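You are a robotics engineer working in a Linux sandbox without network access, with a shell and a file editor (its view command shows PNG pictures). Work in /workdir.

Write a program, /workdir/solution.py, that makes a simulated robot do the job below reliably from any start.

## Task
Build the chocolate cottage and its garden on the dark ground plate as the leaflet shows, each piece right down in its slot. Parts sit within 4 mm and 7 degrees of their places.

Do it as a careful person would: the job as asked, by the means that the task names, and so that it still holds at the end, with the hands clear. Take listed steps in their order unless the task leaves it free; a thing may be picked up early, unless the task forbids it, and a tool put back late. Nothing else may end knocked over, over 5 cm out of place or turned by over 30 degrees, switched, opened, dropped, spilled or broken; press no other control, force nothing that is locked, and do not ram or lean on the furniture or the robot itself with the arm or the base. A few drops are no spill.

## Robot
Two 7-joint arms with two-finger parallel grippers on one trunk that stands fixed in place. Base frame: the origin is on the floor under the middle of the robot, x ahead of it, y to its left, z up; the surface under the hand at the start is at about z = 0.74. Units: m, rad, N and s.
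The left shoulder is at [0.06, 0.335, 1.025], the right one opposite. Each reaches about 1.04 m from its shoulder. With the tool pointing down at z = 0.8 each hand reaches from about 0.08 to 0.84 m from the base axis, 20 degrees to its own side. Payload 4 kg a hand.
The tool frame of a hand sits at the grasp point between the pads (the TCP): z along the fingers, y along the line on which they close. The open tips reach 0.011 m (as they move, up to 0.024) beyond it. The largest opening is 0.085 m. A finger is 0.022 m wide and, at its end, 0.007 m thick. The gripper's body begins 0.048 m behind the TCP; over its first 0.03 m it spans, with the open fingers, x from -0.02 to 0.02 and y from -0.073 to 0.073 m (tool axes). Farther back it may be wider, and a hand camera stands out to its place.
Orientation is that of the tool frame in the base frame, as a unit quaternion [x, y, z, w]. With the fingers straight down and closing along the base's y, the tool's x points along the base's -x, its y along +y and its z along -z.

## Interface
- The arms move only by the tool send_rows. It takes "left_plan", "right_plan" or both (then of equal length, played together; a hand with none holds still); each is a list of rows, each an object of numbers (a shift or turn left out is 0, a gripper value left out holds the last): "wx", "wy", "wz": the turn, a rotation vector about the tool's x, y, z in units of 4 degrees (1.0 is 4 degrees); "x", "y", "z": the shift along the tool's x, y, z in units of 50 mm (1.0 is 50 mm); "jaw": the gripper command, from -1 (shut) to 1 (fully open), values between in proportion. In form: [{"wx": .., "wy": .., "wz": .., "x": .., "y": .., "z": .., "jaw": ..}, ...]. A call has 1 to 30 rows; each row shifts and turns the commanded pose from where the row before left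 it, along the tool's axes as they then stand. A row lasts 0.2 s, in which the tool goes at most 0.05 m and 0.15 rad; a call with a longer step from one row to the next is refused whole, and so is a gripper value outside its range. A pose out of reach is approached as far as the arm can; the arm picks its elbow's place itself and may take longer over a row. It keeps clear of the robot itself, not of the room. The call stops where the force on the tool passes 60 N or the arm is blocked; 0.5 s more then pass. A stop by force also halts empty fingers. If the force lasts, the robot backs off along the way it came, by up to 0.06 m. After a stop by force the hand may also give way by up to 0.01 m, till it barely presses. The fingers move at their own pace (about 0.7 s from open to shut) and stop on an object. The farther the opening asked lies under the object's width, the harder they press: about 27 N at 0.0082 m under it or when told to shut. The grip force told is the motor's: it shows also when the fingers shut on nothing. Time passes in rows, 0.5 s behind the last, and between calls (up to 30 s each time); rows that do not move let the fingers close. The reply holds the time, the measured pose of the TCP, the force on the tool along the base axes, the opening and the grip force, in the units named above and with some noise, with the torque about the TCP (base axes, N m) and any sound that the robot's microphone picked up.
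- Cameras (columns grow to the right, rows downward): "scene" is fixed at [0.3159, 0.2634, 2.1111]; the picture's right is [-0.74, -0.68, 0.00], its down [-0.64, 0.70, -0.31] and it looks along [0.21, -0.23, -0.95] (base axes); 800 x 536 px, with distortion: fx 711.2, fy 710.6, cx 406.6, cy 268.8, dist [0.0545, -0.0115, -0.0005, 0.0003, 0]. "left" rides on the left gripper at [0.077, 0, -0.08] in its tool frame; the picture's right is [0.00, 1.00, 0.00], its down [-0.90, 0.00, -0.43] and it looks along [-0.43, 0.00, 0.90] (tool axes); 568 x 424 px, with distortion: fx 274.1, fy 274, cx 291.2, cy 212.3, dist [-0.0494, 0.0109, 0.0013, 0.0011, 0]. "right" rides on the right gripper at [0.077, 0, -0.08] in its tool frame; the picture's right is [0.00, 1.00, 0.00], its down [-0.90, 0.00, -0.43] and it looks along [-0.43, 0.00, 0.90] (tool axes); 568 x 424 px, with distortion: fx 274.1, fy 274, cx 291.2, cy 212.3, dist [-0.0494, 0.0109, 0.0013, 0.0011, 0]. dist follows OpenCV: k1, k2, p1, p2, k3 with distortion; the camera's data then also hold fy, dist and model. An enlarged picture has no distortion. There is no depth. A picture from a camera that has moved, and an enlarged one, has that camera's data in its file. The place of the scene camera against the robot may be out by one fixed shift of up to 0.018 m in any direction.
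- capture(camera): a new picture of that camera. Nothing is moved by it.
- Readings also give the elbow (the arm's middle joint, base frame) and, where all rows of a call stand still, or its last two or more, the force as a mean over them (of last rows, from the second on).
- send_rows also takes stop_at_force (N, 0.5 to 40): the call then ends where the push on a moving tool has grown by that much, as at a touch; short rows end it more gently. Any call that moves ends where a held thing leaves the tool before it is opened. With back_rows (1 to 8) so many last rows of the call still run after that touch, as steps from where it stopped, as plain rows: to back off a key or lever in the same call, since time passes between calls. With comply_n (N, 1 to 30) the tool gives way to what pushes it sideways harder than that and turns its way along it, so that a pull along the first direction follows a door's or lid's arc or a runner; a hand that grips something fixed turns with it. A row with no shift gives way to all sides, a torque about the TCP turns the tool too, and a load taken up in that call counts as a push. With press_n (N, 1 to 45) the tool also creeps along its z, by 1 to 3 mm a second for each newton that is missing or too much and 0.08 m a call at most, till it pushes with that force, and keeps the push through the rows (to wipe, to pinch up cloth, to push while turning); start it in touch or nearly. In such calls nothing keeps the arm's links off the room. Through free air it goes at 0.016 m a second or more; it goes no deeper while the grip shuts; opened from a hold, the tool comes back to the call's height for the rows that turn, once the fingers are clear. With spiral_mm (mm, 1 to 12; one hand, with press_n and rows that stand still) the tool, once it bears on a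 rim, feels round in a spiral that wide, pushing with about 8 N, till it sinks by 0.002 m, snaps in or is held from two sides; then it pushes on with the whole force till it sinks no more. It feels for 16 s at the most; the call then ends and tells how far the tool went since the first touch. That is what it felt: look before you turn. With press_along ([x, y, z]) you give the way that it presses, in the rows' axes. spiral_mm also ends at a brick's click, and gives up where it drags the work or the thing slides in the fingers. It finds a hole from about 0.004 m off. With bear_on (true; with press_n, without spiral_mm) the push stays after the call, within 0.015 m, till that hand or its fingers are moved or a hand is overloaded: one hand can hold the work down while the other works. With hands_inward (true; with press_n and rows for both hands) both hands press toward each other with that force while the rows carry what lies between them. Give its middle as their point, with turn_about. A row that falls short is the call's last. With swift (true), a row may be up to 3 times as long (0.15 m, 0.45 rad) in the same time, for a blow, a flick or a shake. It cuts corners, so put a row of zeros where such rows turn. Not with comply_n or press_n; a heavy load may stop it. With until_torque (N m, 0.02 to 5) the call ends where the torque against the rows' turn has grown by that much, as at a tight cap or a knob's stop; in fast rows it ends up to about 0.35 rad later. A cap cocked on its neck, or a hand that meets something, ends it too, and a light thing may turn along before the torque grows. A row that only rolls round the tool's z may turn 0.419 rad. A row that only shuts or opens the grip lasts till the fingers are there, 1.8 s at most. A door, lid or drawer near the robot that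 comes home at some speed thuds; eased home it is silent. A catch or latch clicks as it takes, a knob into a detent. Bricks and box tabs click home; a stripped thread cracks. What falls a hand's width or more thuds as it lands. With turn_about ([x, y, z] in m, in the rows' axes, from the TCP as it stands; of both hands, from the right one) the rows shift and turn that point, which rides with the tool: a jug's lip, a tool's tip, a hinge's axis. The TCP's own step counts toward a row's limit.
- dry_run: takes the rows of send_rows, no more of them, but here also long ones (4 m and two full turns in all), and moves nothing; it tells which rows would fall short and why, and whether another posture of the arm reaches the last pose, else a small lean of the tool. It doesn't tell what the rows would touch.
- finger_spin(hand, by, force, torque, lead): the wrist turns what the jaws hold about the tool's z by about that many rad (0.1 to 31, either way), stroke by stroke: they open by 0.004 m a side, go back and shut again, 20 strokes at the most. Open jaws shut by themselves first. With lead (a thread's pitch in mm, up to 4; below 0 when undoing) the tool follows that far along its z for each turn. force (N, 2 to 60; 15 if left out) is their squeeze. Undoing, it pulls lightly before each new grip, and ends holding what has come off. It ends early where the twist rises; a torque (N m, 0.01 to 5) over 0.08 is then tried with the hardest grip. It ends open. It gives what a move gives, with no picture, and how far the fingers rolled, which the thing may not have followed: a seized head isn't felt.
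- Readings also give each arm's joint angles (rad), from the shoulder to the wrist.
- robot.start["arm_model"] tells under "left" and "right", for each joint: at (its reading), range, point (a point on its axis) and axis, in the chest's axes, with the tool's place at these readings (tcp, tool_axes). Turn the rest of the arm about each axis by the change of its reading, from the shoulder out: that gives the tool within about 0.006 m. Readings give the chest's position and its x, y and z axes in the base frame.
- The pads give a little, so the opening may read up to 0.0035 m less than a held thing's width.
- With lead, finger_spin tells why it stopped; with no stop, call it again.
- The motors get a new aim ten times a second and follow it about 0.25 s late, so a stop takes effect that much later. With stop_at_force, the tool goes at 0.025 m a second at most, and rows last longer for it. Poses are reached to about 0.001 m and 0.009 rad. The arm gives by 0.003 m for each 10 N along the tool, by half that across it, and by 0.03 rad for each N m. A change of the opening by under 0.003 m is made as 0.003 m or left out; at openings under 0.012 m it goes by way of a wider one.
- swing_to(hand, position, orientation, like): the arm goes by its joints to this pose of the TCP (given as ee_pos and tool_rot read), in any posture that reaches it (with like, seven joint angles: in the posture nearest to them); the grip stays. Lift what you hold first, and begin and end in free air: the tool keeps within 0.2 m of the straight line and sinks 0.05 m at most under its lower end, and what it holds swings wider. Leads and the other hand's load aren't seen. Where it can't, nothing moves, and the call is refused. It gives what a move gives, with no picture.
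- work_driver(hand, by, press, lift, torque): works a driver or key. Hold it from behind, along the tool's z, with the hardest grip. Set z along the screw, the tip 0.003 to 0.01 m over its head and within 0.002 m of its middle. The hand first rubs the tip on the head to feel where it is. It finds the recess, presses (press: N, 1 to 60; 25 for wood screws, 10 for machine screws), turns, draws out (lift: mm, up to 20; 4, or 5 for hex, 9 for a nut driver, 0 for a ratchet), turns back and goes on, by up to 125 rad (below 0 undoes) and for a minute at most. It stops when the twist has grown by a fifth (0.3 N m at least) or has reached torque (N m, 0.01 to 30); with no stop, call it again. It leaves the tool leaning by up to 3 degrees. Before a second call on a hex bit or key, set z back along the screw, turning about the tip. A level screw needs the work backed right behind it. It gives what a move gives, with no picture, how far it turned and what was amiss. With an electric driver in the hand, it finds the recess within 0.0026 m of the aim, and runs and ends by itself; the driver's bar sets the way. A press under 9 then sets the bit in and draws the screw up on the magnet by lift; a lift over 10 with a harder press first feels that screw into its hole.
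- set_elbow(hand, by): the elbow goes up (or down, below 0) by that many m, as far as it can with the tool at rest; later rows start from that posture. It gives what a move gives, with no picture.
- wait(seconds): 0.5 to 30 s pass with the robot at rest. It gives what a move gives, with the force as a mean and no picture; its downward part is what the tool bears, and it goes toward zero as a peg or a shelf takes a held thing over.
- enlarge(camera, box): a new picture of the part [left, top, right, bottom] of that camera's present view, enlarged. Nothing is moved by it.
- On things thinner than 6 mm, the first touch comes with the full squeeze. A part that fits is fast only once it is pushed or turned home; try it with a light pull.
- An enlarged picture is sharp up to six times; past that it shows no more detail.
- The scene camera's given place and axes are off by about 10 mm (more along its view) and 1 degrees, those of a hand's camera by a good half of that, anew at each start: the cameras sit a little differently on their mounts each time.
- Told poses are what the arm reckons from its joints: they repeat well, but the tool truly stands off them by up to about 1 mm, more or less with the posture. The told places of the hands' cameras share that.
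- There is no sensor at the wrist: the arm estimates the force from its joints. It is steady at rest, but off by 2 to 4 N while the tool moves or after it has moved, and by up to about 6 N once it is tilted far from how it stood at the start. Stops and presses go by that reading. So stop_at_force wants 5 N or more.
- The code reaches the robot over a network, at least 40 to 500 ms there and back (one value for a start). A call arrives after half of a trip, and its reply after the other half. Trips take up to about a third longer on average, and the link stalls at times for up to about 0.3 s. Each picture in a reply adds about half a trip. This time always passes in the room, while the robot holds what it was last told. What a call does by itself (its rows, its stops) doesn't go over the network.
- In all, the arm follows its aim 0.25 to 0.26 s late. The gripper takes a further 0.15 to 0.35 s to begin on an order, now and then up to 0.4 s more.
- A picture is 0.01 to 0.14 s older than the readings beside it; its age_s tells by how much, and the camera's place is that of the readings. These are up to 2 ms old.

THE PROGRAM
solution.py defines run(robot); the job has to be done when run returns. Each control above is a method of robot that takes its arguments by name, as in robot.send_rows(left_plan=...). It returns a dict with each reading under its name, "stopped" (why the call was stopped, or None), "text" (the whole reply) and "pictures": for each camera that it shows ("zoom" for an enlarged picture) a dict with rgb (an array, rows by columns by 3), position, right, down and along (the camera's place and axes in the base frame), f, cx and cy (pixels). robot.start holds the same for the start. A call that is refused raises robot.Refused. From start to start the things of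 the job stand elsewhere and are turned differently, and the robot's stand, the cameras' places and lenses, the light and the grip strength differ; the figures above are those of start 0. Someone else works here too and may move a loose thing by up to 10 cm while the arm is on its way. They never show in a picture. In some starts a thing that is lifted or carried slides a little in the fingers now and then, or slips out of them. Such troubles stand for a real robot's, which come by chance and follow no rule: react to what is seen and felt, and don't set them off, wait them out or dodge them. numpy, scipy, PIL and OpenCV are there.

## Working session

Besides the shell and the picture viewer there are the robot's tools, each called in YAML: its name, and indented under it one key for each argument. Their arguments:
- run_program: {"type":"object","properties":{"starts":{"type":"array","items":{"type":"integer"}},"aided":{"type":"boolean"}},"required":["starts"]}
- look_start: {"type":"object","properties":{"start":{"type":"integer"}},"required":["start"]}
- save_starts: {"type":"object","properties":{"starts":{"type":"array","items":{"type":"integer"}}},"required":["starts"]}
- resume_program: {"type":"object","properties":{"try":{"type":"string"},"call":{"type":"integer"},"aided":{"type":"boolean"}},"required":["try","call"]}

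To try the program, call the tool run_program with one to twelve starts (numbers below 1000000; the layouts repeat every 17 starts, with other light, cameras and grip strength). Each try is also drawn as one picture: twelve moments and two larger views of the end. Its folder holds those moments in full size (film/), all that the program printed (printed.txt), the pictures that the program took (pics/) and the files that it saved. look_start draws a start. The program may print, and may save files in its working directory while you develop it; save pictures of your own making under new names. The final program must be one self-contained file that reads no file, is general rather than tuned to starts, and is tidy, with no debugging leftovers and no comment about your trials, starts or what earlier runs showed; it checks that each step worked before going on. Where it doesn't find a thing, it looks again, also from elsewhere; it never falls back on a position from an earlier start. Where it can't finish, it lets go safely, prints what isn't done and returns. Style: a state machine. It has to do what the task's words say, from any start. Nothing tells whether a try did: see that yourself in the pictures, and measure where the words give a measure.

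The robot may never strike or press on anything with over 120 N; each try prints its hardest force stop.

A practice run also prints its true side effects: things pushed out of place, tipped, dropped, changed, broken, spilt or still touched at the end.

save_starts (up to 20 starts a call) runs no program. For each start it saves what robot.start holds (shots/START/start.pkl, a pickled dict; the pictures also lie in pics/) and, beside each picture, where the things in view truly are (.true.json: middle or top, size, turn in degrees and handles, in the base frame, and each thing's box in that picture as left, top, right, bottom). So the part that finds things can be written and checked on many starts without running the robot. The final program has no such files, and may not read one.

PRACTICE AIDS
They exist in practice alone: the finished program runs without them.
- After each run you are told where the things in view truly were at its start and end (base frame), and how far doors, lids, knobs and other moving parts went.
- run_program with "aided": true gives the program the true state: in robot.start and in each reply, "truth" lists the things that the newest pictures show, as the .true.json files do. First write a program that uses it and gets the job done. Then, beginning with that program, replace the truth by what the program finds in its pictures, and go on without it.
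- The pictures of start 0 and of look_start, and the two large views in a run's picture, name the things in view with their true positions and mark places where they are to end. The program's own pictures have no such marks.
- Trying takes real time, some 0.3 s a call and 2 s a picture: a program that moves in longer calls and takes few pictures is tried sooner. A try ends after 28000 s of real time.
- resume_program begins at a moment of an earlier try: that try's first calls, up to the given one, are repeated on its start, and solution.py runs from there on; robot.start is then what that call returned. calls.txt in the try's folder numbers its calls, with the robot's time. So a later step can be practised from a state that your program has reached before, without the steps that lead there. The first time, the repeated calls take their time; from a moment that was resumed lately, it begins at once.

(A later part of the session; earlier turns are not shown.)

```bash
cd /workdir && ls -la . src runs shots | head -120 && wc -l src/*.py
```

```text
.:
total 172
drwxr-xr-x  9 agent agent  4096 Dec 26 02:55 .
drwxr-xr-x 22 root  root   4096 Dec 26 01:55 ..
-rw-r--r--  1 agent agent   317 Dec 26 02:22 build.py
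-rw-r--r--  1 agent agent   457 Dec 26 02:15 cal0.pkl
-rw-r--r--  1 agent agent  2482 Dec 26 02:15 dev_cal.py
-rw-r--r--  1 agent agent   888 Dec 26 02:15 dev_core.py
-rw-r--r--  1 agent agent   415 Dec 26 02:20 dev_find.py
-rw-r--r--  1 agent agent  1134 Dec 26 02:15 dev_m1.py
-rw-r--r--  1 agent agent   832 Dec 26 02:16 dev_m2.py
-rw-r--r--  1 agent agent   923 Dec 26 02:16 dev_m3.py
-rw-r--r--  1 agent agent   855 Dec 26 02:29 dev_m4.py
-rw-r--r--  1 agent agent   432 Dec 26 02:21 dev_pad.py
-rw-r--r--  1 agent agent  4225 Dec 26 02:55 dev_plan.py
-rw-r--r--  1 agent agent  1294 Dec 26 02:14 dev_rect.py
-rw-r--r--  1 agent agent  4756 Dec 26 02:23 exp1.py
-rw-r--r--  1 agent agent  3103 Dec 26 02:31 exp2.py
-rw-r--r--  1 agent agent  1929 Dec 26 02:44 exp3.py
-rw-r--r--  1 agent agent  1932 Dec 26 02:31 exp_head.py
-rw-r--r--  1 agent agent  2048 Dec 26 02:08 lib0.py
-rw-r--r--  1 agent agent   755 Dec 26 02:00 mont.py
drwxr-xr-x  3 agent agent  4096 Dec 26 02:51 old
drwxr-xr-x  2 agent agent  4096 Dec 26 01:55 pics
drwxr-xr-x 12 agent agent  4096 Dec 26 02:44 runs
drwxr-xr-x 19 agent agent  4096 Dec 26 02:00 shots
-rw-r--r--  1 agent agent 43676 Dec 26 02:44 solution.py
drwxr-xr-x  2 agent agent  4096 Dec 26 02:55 src
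drwxr-xr-x  3 agent agent  4096 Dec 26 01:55 start0
-rw-r--r--  1 agent agent   965 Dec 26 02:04 truth.py
drwxr-xr-x  2 agent agent  4096 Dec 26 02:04 v
-rw-r--r--  1 agent agent   235 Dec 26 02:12 vw.py

runs:
total 48
drwxr-xr-x 12 agent agent 4096 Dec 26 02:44 .
drwxr-xr-x  9 agent agent 4096 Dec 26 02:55 ..
drwxr-xr-x  4 agent agent 4096 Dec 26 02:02 002_start0
drwxr-xr-x  4 agent agent 4096 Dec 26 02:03 003_start0
drwxr-xr-x  4 agent agent 4096 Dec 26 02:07 004_start0
drwxr-xr-x  4 agent agent 4096 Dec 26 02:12 005_start0
drwxr-xr-x  4 agent agent 4096 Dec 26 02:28 006_start0
drwxr-xr-x  4 agent agent 4096 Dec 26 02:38 007_start0
drwxr-xr-x  4 agent agent 4096 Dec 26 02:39 007_start17
drwxr-xr-x  4 agent agent 4096 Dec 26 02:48 008_start0
drwxr-xr-x  4 agent agent 4096 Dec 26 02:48 008_start17
drwxr-xr-x  4 agent agent 4096 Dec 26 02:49 008_start34

shots:
total 76
drwxr-xr-x 19 agent agent 4096 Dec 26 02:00 .
drwxr-xr-x  9 agent agent 4096 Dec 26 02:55 ..
drwxr-xr-x  3 agent agent 4096 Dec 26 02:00 0
drwxr-xr-x  3 agent agent 4096 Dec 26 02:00 1
drwxr-xr-x  3 agent agent 4096 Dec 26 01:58 10
drwxr-xr-x  3 agent agent 4096 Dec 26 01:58 11
drwxr-xr-x  3 agent agent 4096 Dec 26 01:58 12
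drwxr-xr-x  3 agent agent 4096 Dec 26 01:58 13
drwxr-xr-x  3 agent agent 4096 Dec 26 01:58 14
drwxr-xr-x  3 agent agent 4096 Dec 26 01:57 15
drwxr-xr-x  3 agent agent 4096 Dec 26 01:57 16
drwxr-xr-x  3 agent agent 4096 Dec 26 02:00 2
drwxr-xr-x  3 agent agent 4096 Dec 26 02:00 3
drwxr-xr-x  3 agent agent 4096 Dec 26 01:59 4
drwxr-xr-x  3 agent agent 4096 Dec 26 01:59 5
drwxr-xr-x  3 agent agent 4096 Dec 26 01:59 6
drwxr-xr-x  3 agent agent 4096 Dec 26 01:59 7
drwxr-xr-x  3 agent agent 4096 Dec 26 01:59 8
drwxr-xr-x  3 agent agent 4096 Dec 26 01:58 9

src:
total 76
drwxr-xr-x 2 agent agent  4096 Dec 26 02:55 .
drwxr-xr-x 9 agent agent  4096 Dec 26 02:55 ..
-rw-r--r-- 1 agent agent  9645 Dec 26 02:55 a_geometry.py
-rw-r--r-- 1 agent agent 11100 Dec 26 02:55 b_parts.py
-rw-r--r-- 1 agent agent  5073 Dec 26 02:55 c_arm.py
-rw-r--r-- 1 agent agent 10362 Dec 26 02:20 d_vision.py
-rw-r--r-- 1 agent agent  4574 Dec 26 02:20 d_vision2.py
-rw-r--r-- 1 agent agent  3484 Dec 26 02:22 e_rig.py
-rw-r--r-- 1 agent agent  9781 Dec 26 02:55 f_plan.py
  258 src/a_geometry.py
  215 src/b_parts.py
   89 src/c_arm.py
  210 src/d_vision.py
   87 src/d_vision2.py
   98 src/e_rig.py
  192 src/f_plan.py
 1149 total
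```

```bash
cd /workdir && cat src/a_geometry.py src/b_parts.py
```

```text
from dataclasses import dataclass
from functools import cached_property, lru_cache
from itertools import product

import cv2
import numpy as np
from scipy.ndimage import gaussian_filter1d
from scipy.spatial import ConvexHull
from scipy.spatial.distance import cdist
from scipy.spatial.transform import Rotation

MM = 0.001
DEG = np.pi / 180
X, Y, Z = np.eye(3)
HANDS = ("left", "right")
OTHER = {"left": "right", "right": "left"}
SIDE = {"left": 1.0, "right": -1.0}


# ---------------------------------------------------------------- poses

def pose(rot=np.eye(3), at=(0, 0, 0)):
    T = np.eye(4)
    T[:3, :3], T[:3, 3] = rot, at
    return T


def spin(vector):
    return cv2.Rodrigues(np.asarray(vector, float))[0]


def turn(axis, degrees):
    return pose(spin(axis * degrees * DEG))


def shift(at):
    return pose(at=at)


def twist(v):
    """The pose of a shift v[:3] and a rotation vector v[3:]."""
    return pose(spin(v[3:]), v[:3])


def untwist(T):
    return np.r_[T[:3, 3], Rotation.from_matrix(T[:3, :3]).as_rotvec()]


def inv(T):
    return pose(T[:3, :3].T, -T[:3, :3].T @ T[:3, 3])


def apply(T, points):
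    """Many points by one pose, or one point by many poses."""
    return (points @ T[:3, :3].T if T.ndim == 2 else T[:, :3, :3] @ points) + T[..., :3, 3]


def unit(v):
    return v / np.maximum(np.linalg.norm(v, axis=-1, keepdims=True), 1e-12)


def aimed(z, near_x):
    """Axes with z along the first direction and x as near as can be to the second."""
    z = unit(z)
    y = unit(np.cross(z, near_x))
    return np.c_[np.cross(y, z), y, z]


def gap(A, B):
    """Distance and angle between two poses."""
    v = untwist(inv(A) @ B)
    return np.linalg.norm(v[:3]), np.linalg.norm(v[3:])


def blend(A, B, share):
    v = untwist(inv(A) @ B)
    return A @ twist(v * share)


# ---------------------------------------------------------------- solids

COLOURS = {
    "table": (175, 175, 172), "milk": (112, 66, 42), "dark": (62, 45, 44), "slot": (22, 14, 13),
    "gold": (150, 120, 38), "blue": (112, 165, 192), "cream": (185, 180, 152), "pink": (175, 85, 108),
    "green": (58, 98, 46), "red": (165, 40, 36), "wafer": (180, 135, 72), "black": (22, 23, 23),
    "pad": (58, 60, 60), "robot": (170, 172, 175)}
COLOUR_ID = {name: i for i, name in enumerate(COLOURS)}
PALETTE = np.array(list(COLOURS.values()), float)


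class Solid:
    """A convex solid of one colour. Only an exact one lends its edges to fits; paint takes no room."""

    def __init__(self, points_mm, colour, exact=True, paint=False):
        self.points = np.array(points_mm, float) * MM
        self.colour, self.exact, self.paint = COLOUR_ID[colour], exact, paint
        self.low, self.high = self.points.min(0), self.points.max(0)
        hull = ConvexHull(self.points)
        same = np.abs(hull.equations[:, None] - hull.equations[None]).max(2) < 1e-6
        first, face = np.unique(same.argmax(1), return_inverse=True)
        self.planes = hull.equations[first]
        self.triangles = self.points[hull.simplices]
        edges = []
        for i, (corners, beside) in enumerate(zip(hull.simplices, hull.neighbors)):
            for k, j in enumerate(beside):
                if j > i and face[i] != face[j]:
                    a, b = self.points[np.delete(corners, k)]
                    edges.append([a, b, self.planes[face[i], :3], self.planes[face[j], :3]])
        self.edges = np.array(edges)

    def skin(self, step):
        """Points spread over the surface."""
        out = []
        for a, b, c in self.triangles:
            n = int(np.ceil(max(np.linalg.norm([b - a, c - a, c - b], axis=1)) / step))
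            i, j = np.nonzero(np.add.outer(np.arange(n + 1), np.arange(n + 1)) <= n)
            out.append(a + np.outer(i / n, b - a) + np.outer(j / n, c - a))
        out = np.vstack(out)
        keep = np.unique(np.round(out / (0.8 * step)), axis=0, return_index=True)[1]
        return np.vstack([self.points, out[keep]])


def box(x, y, z, colour, **kind):
    return Solid(list(product(x, y, z)), colour, **kind)


def plank(outline, half, colour, **kind):
    """An outline in x and z, reaching from -half to half in y."""
    return Solid([(x, y, z) for x, z in outline for y in (-half, half)], colour, **kind)


def lathe(profile, colour, sides=24, **kind):
    """A profile of (radius, z), turned about z."""
    angles = np.arange(sides) * 2 * np.pi / sides
    return Solid([(r * np.cos(a), r * np.sin(a), z) for r, z in profile for a in angles], colour, **kind)


def both(outline):
    return [outline, [(-x, z) for x, z in outline]]


def whole(half_outline):
    return half_outline + [(-x, z) for x, z in half_outline]


class Shape:
    """A union of convex solids."""

    def __init__(self, solids):
        self.solids = solids
        self.bulk = [s for s in solids if not s.paint]
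        self.corners = np.vstack([s.points for s in solids])
        self.low, self.high = self.corners.min(0), self.corners.max(0)
        self.middle = (self.low + self.high) / 2
        self.frame = np.array(list(product(*zip(self.low, self.high))))
        self.radius = np.linalg.norm(self.corners - self.middle, axis=1).max()
        self.edges = np.vstack([s.edges for s in solids if s.exact] or [np.zeros((0, 4, 3))])

    @cached_property
    def skin(self):
        return np.vstack([s.skin(np.clip(np.linalg.norm(s.high - s.low) / 9, 4 * MM, 14 * MM)) for s in self.bulk])

    def distance(self, points, limit):
        """For each point, a lower bound of its distance from the shape (below 0 inside), up to the limit."""
        out = np.full(len(points), limit)
        for s in self.bulk:
            near = np.nonzero(((points > s.low - limit) & (points < s.high + limit)).all(1))[0]
            out[near] = np.minimum(out[near], (points[near] @ s.planes[:, :3].T + s.planes[:, 3]).max(1))
        return out

    def cast(self, origin, rays):
        """Depth, colour and normal at which each ray first meets the shape."""
        depth = np.full(len(rays), np.inf)
        colour, normal = np.zeros(len(rays), int), np.zeros((len(rays), 3))
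        to_middle = self.middle - origin
        near = np.nonzero(to_middle @ to_middle - (rays @ to_middle) ** 2 < self.radius ** 2)[0]
        for s in self.solids if len(near) else ():
            rate = rays[near] @ s.planes[:, :3].T
            rate[np.abs(rate) < 1e-12] = 1e-12
            t = -(s.planes[:, :3] @ origin + s.planes[:, 3]) / rate
            entries = np.where(rate < 0, t, -np.inf)
            enter, leave = entries.max(1), np.where(rate > 0, t, np.inf).min(1)
            hit = (enter < leave) & (enter > 0) & (enter < depth[near])
            depth[near[hit]], colour[near[hit]] = enter[hit], s.colour
            normal[near[hit]] = s.planes[entries[hit].argmax(1), :3]
        return depth, colour, normal


class Frame:
    """A pose that may ride on a parent. Once freed, a fit may shift it along and turn it about its pivot's axes."""

    def __init__(self, local, parent=None):
        self.base, self.parent = local, parent
        self.change, self.pivot, self.spread = np.zeros(6), np.eye(4), None

    @property
    def local(self):
        return self.base @ self.pivot @ twist(self.change) @ inv(self.pivot) if self.change.any() else self.base

    @property
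    def pose(self):
        return self.local if self.parent is None else self.parent.pose @ self.local

    @property
    def chain(self):
        return [self] if self.parent is None else self.parent.chain + [self]

    def put(self, T, parent=None):
        self.base, self.parent, self.change = (T if parent is None else inv(parent.pose) @ T), parent, np.zeros(6)

    def free(self, spread, pivot=np.eye(4)):
        """The spread is in mm and degrees."""
        self.base, self.change, self.pivot = self.local, np.zeros(6), pivot
        self.spread = np.array(spread) * np.repeat([MM, DEG], 3)
        return self


class Thing(Frame):
    """A shape at a pose."""

    def __init__(self, shape, local, parent=None, kind=None):
        super().__init__(local, parent)
        self.shape, self.kind = shape, kind

    @property
    def middle(self):
        return apply(self.pose, self.shape.middle)

    @property
    def corners(self):
        return apply(self.pose, self.shape.corners)


def cast(things, origin, rays):
    """Depth, colour and normal at which each ray first meets one of the things."""
    depth, colour, normal = np.full(len(rays), np.inf), np.zeros(len(rays), int), np.zeros((len(rays), 3))
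    for thing in things:
        T = thing.pose
        rot = T[:3, :3]
        d, c, n = thing.shape.cast((origin - T[:3, 3]) @ rot, rays @ rot)
        nearer = d < depth
        depth[nearer], colour[nearer], normal[nearer] = d[nearer], c[nearer], n[nearer] @ rot.T
    return depth, colour, normal


def clearance(points, poses, things, limit):
    """For each pose of the points, their least distance from the things, up to the limit."""
    poses = np.reshape(poses, (-1, 4, 4))
    cloud = (points @ poses[:, :3, :3].transpose(0, 2, 1) + poses[:, None, :3, 3]).reshape(-1, 3)
    room, (x, y, z) = np.full(len(cloud), limit), np.ascontiguousarray(cloud.T)
    for thing in things:
        T = thing.pose
        frame = apply(T, thing.shape.frame)
        low, high = frame.min(0) - limit, frame.max(0) + limit
        near = np.nonzero((z < high[2]) & (z > low[2]) & (y < high[1]) & (y > low[1]) & (x < high[0]) & (x > low[0]))[0]
        if len(near):
            room[near] = np.minimum(room[near], thing.shape.distance(apply(inv(T), cloud[near]), limit))
    return room.reshape(len(poses), len(points)).min(1)


# ---------------------------------------------------------------- the kit (mm; z up from each part's foot)

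def standing(x, y, z, degrees=0):
    return shift(np.array([x, y, z]) * MM) @ turn(Z, degrees)


def paint(outline, half, colour="cream"):
    return plank(outline, half + 0.2, colour, paint=True)


def rectangle(x0, x1, z0, z1):
    return [(x0, z0), (x1, z0), (x1, z1), (x0, z1)]


def arc(radius, z, angles):
    return [(radius * np.cos(a * DEG), z + radius * np.sin(a * DEG)) for a in angles]


def foot(half_width, half, top, colour, left=None):
    """The bevelled lower end of a part, which goes into a slot."""
    left = -half_width if left is None else left
    return Solid(list(product((left, half_width), (-half, half), (BEVEL[1], top)))
                 + list(product((left + BEVEL[0], half_width - BEVEL[0]), (BEVEL[0] - half, half - BEVEL[0]), (0,))),
                 colour)


def planks(outlines, half, colour):
    return [plank(outline, half, colour) for outline in outlines]


def gable_shape():
    eaves = both([(38, 54.3), (44.7, 48.7), (53.7, 59.4), (49.6, 62.9), (45.6, 58.1)])
    return Shape([foot(38, 4, 20, "milk"), plank(whole([(38, 20), (38, 64.4), (0, 96.3)]), 4, "milk")]
                 + planks([[(x, z) for x, z in e[:2] + e[4:]] + [(e[0][0], 64.4)] for e in eaves], 4, "milk")
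                 + planks([e[1:] for e in eaves], 4, "milk") + [paint(arc(8, 71.3, range(0, 360, 15)), 4)])


def wall_shape():
    panes = [p for x in (9.8, 19.3) for z in (27, 37.7) for p in both(rectangle(x, x + 8.2, z, z + 9.3))]
    return Shape([foot(30, 4, 20, "milk"), plank(rectangle(-41, 41, 9.6, 63), 4, "milk")] + [paint(p, 4) for p in panes])


def door_shape():
    return Shape([foot(13, 3, 20, "pink"), plank([(-13, 20), (13, 20)] + arc(13, 39, range(0, 181, 15)), 3, "pink"),
                  paint(whole([(0, 33), (5, 39), (0, 45)]), 3)])


def chimney_shape():
    courses = [box((-10.3, 10.3), (-10.3, 10.3), (z - 0.5, z + 0.5), "milk", paint=True) for z in range(22, 95, 12)]
    return Shape([foot(10, 10, 101.5, "dark"), lathe([(4, 101), (4, 109), (2.6, 111.5)], "dark")] + courses)


def tree_shape(slit, top):
    """A tree half with a slit from below or from above."""
    tiers = [[(27.2, 18), (14.5, 44)], [(22, 44), (9.7, 68)]]
    if slit == "below":
        solids = [foot(14, 3, 18, "green", left=3.4), foot(-3.4, 3, 18, "green", left=-14)]
        outlines = both(tiers[0] + [(3.4, 44), (3.4, 18)]) + [whole(tiers[1]), whole([(15.7, 68), (0, top)])]
    else:
        solids = [foot(14, 3, 18, "green")]
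        outlines = ([whole(tiers[0])] + both(tiers[1] + [(3.4, 68), (3.4, 44)])
                    + both([(15.7, 68), (6.6, top), (4.9, top), (3.4, 68)]))
    return Shape(solids + planks(outlines, 3, "green"))


def fence_shape():
    pickets = [[(x - 4.6, 20), (x + 4.6, 20), (x + 4.6, 30.5), (x, 37), (x - 4.6, 30.5)] for x in 9.2 * np.arange(-2, 3)]
    joints = [paint(rectangle(x - 0.5, x + 0.5, 10, 30), 3, "milk") for x in 9.2 * np.arange(-1.5, 2)]
    return Shape([foot(23, 3, 20, "cream")] + planks(pickets, 3, "cream") + joints)


def roof_shape():
    """It lies on its ribs; x points to the iced edge."""
    ribs = [Solid([(x + dx, side * y, z) for dx in (-2.7, 2.7) for side in (1, -1) for y, z in ((40.5, 10), (37, 0))],
                  "dark", exact=False) for x in (-13, 8)]
    return Shape([box((-28.7, 26), (-57.5, 57.5), (10, 17), "dark"), box((26, 29), (-58, 58), (10, 17.5), "cream")] + ribs)


def plate_shape():
    slots = [box((x - w / 2 - 0.25, x + w / 2 + 0.25), (y - d / 2 - 0.25, y + d / 2 + 0.25),
                 (PLATE_TOP - 1, PLATE_TOP + 0.02), "slot", paint=True) for x, y, w, d in PLATE_SLOTS]
    return Shape([box((-132, 132), (-102, 102), (0, 5), "gold", exact=False),
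                  box((-120, 120), (-90, 90), (5, PLATE_TOP), "dark")] + slots)


@dataclass(eq=False)
class Kind:
    """A kind of thing. A pinch is (axis, width, span along x or y, span along z) of two faces that jaws can take."""
    name: str
    shape: Shape
    pinches: tuple = ()
    turns: int = 2                  # it looks the same after 1 / turns of a turn about z
    squeeze: float = 9 * MM         # how far under its width the jaws are sent
    alike_upside_down: bool = False

    @cached_property
    def symmetries(self):
        flips = [np.eye(4)] + [turn(X, 180)] * self.alike_upside_down
        return np.array([turn(Z, k * 360 / self.turns) @ flip for k in range(self.turns) for flip in flips])


BEVEL = (0.7, 3.0)
PLATE_TOP, SLOT_FLOOR, RACK_FLOOR = 17, 8, 4
PLATE_SLOTS = [(5, 68, 76, 8), (5, -24, 76, 8), (-29, 22, 8, 60), (39, 22, 8, 60), (5, -34.5, 26, 6), (77, 40, 20, 20),
               (94, -28, 14, 14), (-86, 25, 28, 6), (-86, 25, 6, 28), (-90, -74, 46, 6), (-40, -74, 46, 6), (50, -74, 46, 6)]
ROUND = 24

PLATE = Kind("ground plate", plate_shape(), turns=1)
HOUSE_RACK = Kind("house rack", Shape([box((-120, 120), (-100, 100), (0, 12), "blue")]), turns=1)
GARDEN_RACK = Kind("garden rack", Shape([box((-90, 90), (-75, 75), (0, 12), "blue")]), turns=1)
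GABLE = Kind("gable", gable_shape(), ((Y, 8, (-38, 38), (0, 96)), (X, 76, (-4, 4), (3, 48))))
WALL = Kind("side wall", wall_shape(), ((Y, 8, (-41, 41), (0, 63)), (Z, 63, (-29, 29), (-3, 3))))
DOOR = Kind("door", door_shape(), ((Y, 6, (-13, 13), (0, 52)), (X, 26, (-3, 3), (3, 39))))
CHIMNEY = Kind("chimney", chimney_shape(), ((Y, 20, (-10, 10), (3, 101)),), turns=4)
ROOF = Kind("roof", roof_shape(), ((X, 57.4, (-57, 57), (10, 17)),), turns=1)
FENCE = Kind("fence", fence_shape(), ((Y, 6, (-23, 23), (0, 37)), (X, 46, (-3, 3), (3, 30))))
LOWER_TREE = Kind("lower tree half", tree_shape("above", 87), ((Y, 6, (-27, 27), (0, 87)), (X, 28, (-3, 3), (3, 17))))
UPPER_TREE = Kind("upper tree half", tree_shape("below", 101), ((Y, 6, (-27, 27), (0, 101)), (X, 28, (-3, 3), (3, 17))))
STALK = Kind("toadstool stalk", Shape([lathe([(6, 0), (6.7, 3), (6.7, 30), (5.4, 33)], "cream")]),
             ((Y, 13.5, (0, 0), (3, 30)),), ROUND, 5 * MM)
POT = Kind("chimney top", Shape([lathe([(9, 0), (8, 15)], "cream"), lathe([(9, 15), (9, 18.2)], "cream"),
                                 lathe([(4.5, 18), (4.5, 18.22)], "slot", paint=True)]),
           ((Y, 17.4, (0, 0), (0, 18)),), ROUND, 3.6 * MM)
HAT = Kind("toadstool hat", Shape([lathe([(18, 0), (18.4, 7), (16, 13), (10, 17.5), (3, 19.2)], "red")]),
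           ((Y, 36.5, (0, 0), (0, 7.5)),), ROUND, 4.6 * MM)
WAFER = Kind("wafer roll", Shape([lathe([(5.5, -55), (5.5, 55)], "wafer")]),
             ((Y, 11, (0, 0), (-55, 55)),), 2, 2.2 * MM, alike_upside_down=True)

RACKS = {HOUSE_RACK: [(GABLE, -55, 25), (GABLE, -55, 75), (WALL, -55, -75), (WALL, -55, -25),
                      (CHIMNEY, 65, 60), (STALK, 65, -10), (DOOR, 65, -75)],
         GARDEN_RACK: [(LOWER_TREE, -40, 50), (UPPER_TREE, 50, 50), (FENCE, -40, -50), (FENCE, -40, 0), (FENCE, 50, 0)]}
LOOSE = [ROOF, ROOF, WAFER, HAT, POT]


@dataclass(eq=False)
class Step:
    """A piece's seat on the plate, or on the piece of another step. Heights are in mm over that seat."""
    name: str
    kind: Kind
    seat: np.ndarray
    narrows: tuple = (PLATE_TOP - SLOT_FLOOR,)      # heights at which it enters a gap
    let_go: float = 0                               # height at which it is let go
    on: str = None


def leaflet_steps():
    def slot(index, degrees=0):
        return standing(*PLATE_SLOTS[index][:2], SLOT_FLOOR, degrees)

    house = standing(5, 22, SLOT_FLOOR)
    eave = standing(45.3, 0, 58.35) @ turn(Y, 40) @ standing(-28.7, 0, -10)
    return [Step("back gable", GABLE, slot(0)), Step("front gable", GABLE, slot(1)),
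            Step("right wall", WALL, slot(3, 90), (62, 9)), Step("left wall", WALL, slot(2, 90), (62, 9)),
            Step("chimney", CHIMNEY, slot(5)), Step("door", DOOR, slot(4)),
            Step("right roof", ROOF, house @ eave, (14,), 0.6),
            Step("left roof", ROOF, house @ turn(Z, 180) @ eave, (14,), 0.6),
            Step("chimney top", POT, standing(0, 0, 101.3), (10,), on="chimney"),
            Step("wafer roll", WAFER, house @ standing(0, 0, 101.8) @ turn(Z, 90) @ turn(Y, 90), (10,), 4),
            Step("toadstool stalk", STALK, slot(6)), Step("lower tree half", LOWER_TREE, slot(7)),
            Step("toadstool hat", HAT, standing(0, 0, 28.4), (5,), on="toadstool stalk"),
            Step("upper tree half", UPPER_TREE, slot(8, 90), (87, 44, 9)),
            Step("left fence", FENCE, slot(9)), Step("middle fence", FENCE, slot(10)), Step("right fence", FENCE, slot(11))]


# ---------------------------------------------------------------- the hand (mm, in the tool frame)

FULL_OPENING = 85.3 * MM
WRIST_BACK = 0.3094


def tip_reach(opening):
    """How far the fingertips stand beyond the TCP at this opening."""
    return np.sqrt(0.0575 ** 2 - (opening / 2 - 0.0057) ** 2) - 0.033


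def rod(a, b, radius, half, side):
    """A link of a finger between two (y, z) joints."""
    ring = [(radius * np.cos(t), radius * np.sin(t)) for t in np.arange(8) * np.pi / 4]
    return Solid([(x, side * (y + dy), z + dz) for x in (-half, half) for y, z in (a, b) for dy, dz in ring],
                 "black", exact=False)


@lru_cache(maxsize=None)
def hand_shape(opening_mm, margin=4):
    """The hand at this opening; all but the fingers is grown by the margin."""
    w, tip, m = opening_mm / 2, tip_reach(opening_mm * MM) / MM, margin
    driver = (1 - opening_mm * MM / FULL_OPENING) * 0.8
    knuckle = (30.6 + 34 * np.cos(driver), -86 + 34 * np.sin(driver))
    pad = whole([(11, tip - 37.5), (11, tip - 2.5), (8.5, tip)])
    fingers, links = [], []
    for side in (1, -1):
        fingers += [Solid([(x, side * y, z) for x, z in pad for y in (w, w + 7)], "black", exact=False),
                    box((-8, 8), (side * (w + 7), side * (w + 13.5)), (tip - 44, tip - 5.5), "black", exact=False)]
        links += [rod((w + 7.5, tip - 45), (w + 26, tip - 51), 7.5, 14, side),
                  rod((w + 26, tip - 51), knuckle, 8 + m / 2, 14 + m / 2, side),
                  rod((w + 7.5, tip - 45), (13.2, -77.5), 7, 19.5, side)]
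    palm = [(x, s * y, z) for x in (-20, 20) for s in (1, -1) for y, z in ((20, -48 + m / 2), (43, -80), (43, -100))]
    camera = [(x, y, z) for y in (-15 - 2 * m, 15 + 2 * m)
              for x, z in ((62 - m, -93 + m), (87, -82 + 2 * m), (101 + 2 * m, -105), (79, -118 - m), (35, -127), (35, -112))]
    return Shape(fingers + [Solid(camera, "black", exact=False), Solid(palm, "black", exact=False)] + links + [
        box((-55 - m, -30), (-17 - m, 17 + m), (-122, -83 + m), "black", exact=False),
        lathe([(39 + m, -99 + m), (39 + m, -150)], "black", 12, exact=False),
        lathe([(39 + m, -150), (48 + m, -260)], "robot", 12, exact=False),
        box((30, 78 + m), (-47 - m, 47 + m), (-175, -141 + m), "robot", exact=False)])


def hand_at(opening):
    return hand_shape(round(min(opening, FULL_OPENING) / MM))


@lru_cache(maxsize=None)
def limb_shape(length_mm):
    return Shape([lathe([(30, -50), (55, -20), (55, length_mm + 20), (30, length_mm + 50)], "robot", 8, exact=False)])
```

```bash
cd /workdir && cat src/c_arm.py src/e_rig.py
```

```text
# ---------------------------------------------------------------- the arms' kinematics

class Kinematics:
    """One arm, from the model in the start reading."""

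    def __init__(self, hand, start):
        model = start["arm_model"][hand]
        chest = pose(np.array(start["chest axes"]).T, start["chest position"])
        self.side = SIDE[hand]
        self.at, self.limits = np.array(model["at"]), np.array(model["range"])
        self.points, self.axes = apply(chest, np.array(model["point"])), unit(np.array(model["axis"]) @ chest[:3, :3].T)
        self.tool = chest @ pose(Rotation.from_matrix(np.array(model["tool_axes"]).T).as_matrix(), model["tcp"])
        self.shoulder = self.points[1]
        self.span = np.linalg.norm(np.diff(self.points[[1, 3, 5]], axis=0), axis=1).sum()
        self.cross = np.array([np.cross(np.eye(3), a) for a in self.axes])

    def forward(self, q):
        """Tool poses, joint points and joint axes for a batch of postures."""
        q = np.atleast_2d(q) - self.at
        rot, offset = np.tile(np.eye(3), (len(q), 1, 1)), np.zeros((len(q), 3))
        points, axes = [], []
        for K, point, axis, angle in zip(self.cross, self.points, self.axes, q.T[:, :, None, None]):
            points.append(rot @ point + offset)
            axes.append(rot @ axis)
            rot = rot @ (np.eye(3) + np.sin(angle) * K + (1 - np.cos(angle)) * (K @ K))
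            offset = points[-1] - rot @ point
        tools = np.tile(np.eye(4), (len(q), 1, 1))
        tools[:, :3, :3], tools[:, :3, 3] = rot @ self.tool[:3, :3], rot @ self.tool[:3, 3] + offset
        return tools, np.stack(points, 1), np.stack(axes, 1)

    def spare_reach(self, tools):
        """By how much the wrist stays inside the arm's span at these tool poses."""
        wrists = tools[..., :3, 3] - WRIST_BACK * tools[..., :3, 2]
        return self.span - np.linalg.norm(wrists - self.shoulder, axis=-1)

    def solve(self, target, seeds, rounds=30):
        """The postures, one from each seed that gets there, with the tool at the target."""
        q = np.array(np.atleast_2d(seeds), float)
        for _ in range(rounds):
            tools, points, axes = self.forward(q)
            error = np.c_[target[:3, 3] - tools[:, :3, 3],
                          0.3 * Rotation.from_matrix(target[:3, :3] @ tools[:, :3, :3].transpose(0, 2, 1)).as_rotvec()]
            there = np.linalg.norm(error, axis=1) < 0.5 * MM
            if there.all():
                break
            J = np.concatenate([np.cross(axes, tools[:, None, :3, 3] - points), 0.3 * axes], axis=2)
            step = (J @ np.linalg.solve(J.transpose(0, 2, 1) @ J + 1e-4 * np.eye(6), error[:, :, None]))[..., 0]
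            q += step / np.maximum(1, np.abs(step).max(1, keepdims=True) / 0.5)
        return q[there]

    def strain(self, q):
        """How awkward each posture is; infinite at a joint's end or with the elbow low."""
        q = np.atleast_2d(q)
        room = np.minimum(q - self.limits[:, 0], self.limits[:, 1] - q)
        elbow = self.forward(q)[1][:, 3] - self.shoulder
        cost = (np.maximum(0.6 - room, 0) ** 2).sum(1) * 4 + np.maximum(0.55 - np.abs(q[:, 5]), 0) ** 2 * 12
        cost += 0.8 * (q[:, 5] < 0) + 4 * np.maximum(0.04 - self.side * elbow[:, 1], 0) + 3 * np.maximum(0.2 - elbow[:, 2], 0)
        return np.where((room.min(1) > 0.13) & (elbow[:, 2] > 0.02), cost, np.inf)

    def postures(self, path):
        """Postures at the path's first pose from which the arm can follow it, the easiest first, with their strain."""
        seeds = [(out, 0.7, swivel, 1.3, roll, bend, wrist)
                 for out, swivel in ((0.3, 0), (0, -0.6), (-0.3, -1.2))
                 for roll, bend in ((0.4, 1.1), (-2.6, -1.1)) for wrist in (-2, 0, 2)]
        found = []
        starts = (self.solve(path[0], seeds) + np.pi) % (2 * np.pi) - np.pi
        starts = starts[np.unique(np.round(starts / 0.15), axis=0, return_index=True)[1]] if len(starts) else starts
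        for q in starts[np.argsort(self.strain(starts))][:6] if len(starts) else ():
            track = [q]
            for target in path[1:]:
                track += list(self.solve(target, track[-1]))
            strain = self.strain(np.array(track)).max()
            if len(track) == len(path) and np.isfinite(strain):
                found.append((strain, np.array(track)))
        return sorted(found, key=lambda entry: entry[0])

    def bones(self, q):
        """Points along the arm from the shoulder to the wrist, for a batch of postures."""
        joints = self.forward(q)[1][:, [1, 3, 5]]
        return np.vstack([(joints[:, :2] * (1 - share) + joints[:, 1:] * share).reshape(-1, 3) for share in np.linspace(0, 1, 8)])

    def limbs(self, q):
        """Upper arm, forearm and wrist as things."""
        tools, points, _ = self.forward(q)
        joints = list(points[0, [1, 3, 5]]) + [apply(tools[0], -0.24 * Z)]
        return [Thing(limb_shape(round(np.linalg.norm(b - a) / MM, -1)), pose(aimed(b - a, X + Y + Z), a))
                for a, b in zip(joints, joints[1:])]


# ---------------------------------------------------------------- the robot

class Setback(Exception):
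    """A step did not work out."""


def camera_pose(picture):
    axes = np.c_[picture["right"], picture["down"], picture["along"]]
    return pose(Rotation.from_matrix(axes).as_matrix(), picture["position"])


def line(A, B, pace=0.04, turning=0.1):
    """Poses on the straight way from A to B, without A."""
    distance, angle = gap(A, B)
    count = int(max(distance / pace, angle / turning)) + 1
    return [blend(A, B, (k + 1) / count) for k in range(count)]


class Rig:
    """The robot with its latest readings."""

    def __init__(self, robot):
        self.robot, self.reading = robot, robot.start

    def call(self, control, **arguments):
        try:
            reply = getattr(self.robot, control)(**arguments)
        except self.robot.Refused as refusal:
            raise Setback(f"{control} was refused: {refusal}")
        if "left_ee_pos" in reply:
            self.reading = reply
        return reply


class Arm:
    """One arm with its hand and its camera."""

    def __init__(self, rig, hand):
        self.rig, self.hand = rig, hand
        self.model = Kinematics(hand, rig.reading)
        tool = pose(self.model.tool[:3, :3], self.read("ee_pos"))
        self.lens = rig.reading["pictures"][hand]
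        self.nominal = inv(tool) @ camera_pose(self.lens)
        self.mount = Link(self.nominal)

    def read(self, name):
        return np.array(self.rig.reading[f"{self.hand}_{name}"], float)

    @property
    def tool(self):
        return pose(Rotation.from_quat(self.read("tool_rot")).as_matrix(), self.read("ee_pos"))

    @property
    def opening(self):
        return float(self.read("opening"))

    @property
    def joints(self):
        return self.read("joint angles")

    def send(self, rows, **options):
        return self.rig.call("send_rows", **{self.hand + "_plan": rows}, **options)["stopped"]

    def follow(self, poses, **options):
        """Runs through the poses; gives the reason if the robot stopped short."""
        rows = []
        for A, B in zip([self.tool] + poses, poses):
            step = untwist(inv(A) @ B) / np.repeat([0.05, 4 * DEG], 3)
            rows.append(dict(zip(("x", "y", "z", "wx", "wy", "wz"), map(float, step))))
        for first in range(0, len(rows), 30):
            stopped = self.send(rows[first:first + 30], **options)
            if stopped:
                return stopped
        return None

    def glide(self, target, pace=0.04, **options):
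        return self.follow(line(self.tool, target, pace), **options)

    def settle(self, target, within=0.35 * MM, tries=4):
        for _ in range(tries):
            distance, angle = gap(self.tool, target)
            if distance < within and angle < 0.35 * DEG:
                return
            self.glide(target, 0.01)

    def swing(self, target, posture):
        self.rig.call("swing_to", hand=self.hand, position=target[:3, 3].tolist(), like=posture.tolist(),
                      orientation=Rotation.from_matrix(target[:3, :3]).as_quat().tolist())

    def set_jaws(self, opening):
        self.send([{"jaw": float(np.clip(2 * opening / FULL_OPENING - 1, -1, 1))}])

    def picture(self, box=None):
        if box is None:
            return self.rig.call("capture", camera=self.hand)["pictures"][self.hand]
        return self.rig.call("enlarge", camera=self.hand, box=[float(v) for v in box])["pictures"]["zoom"]
```

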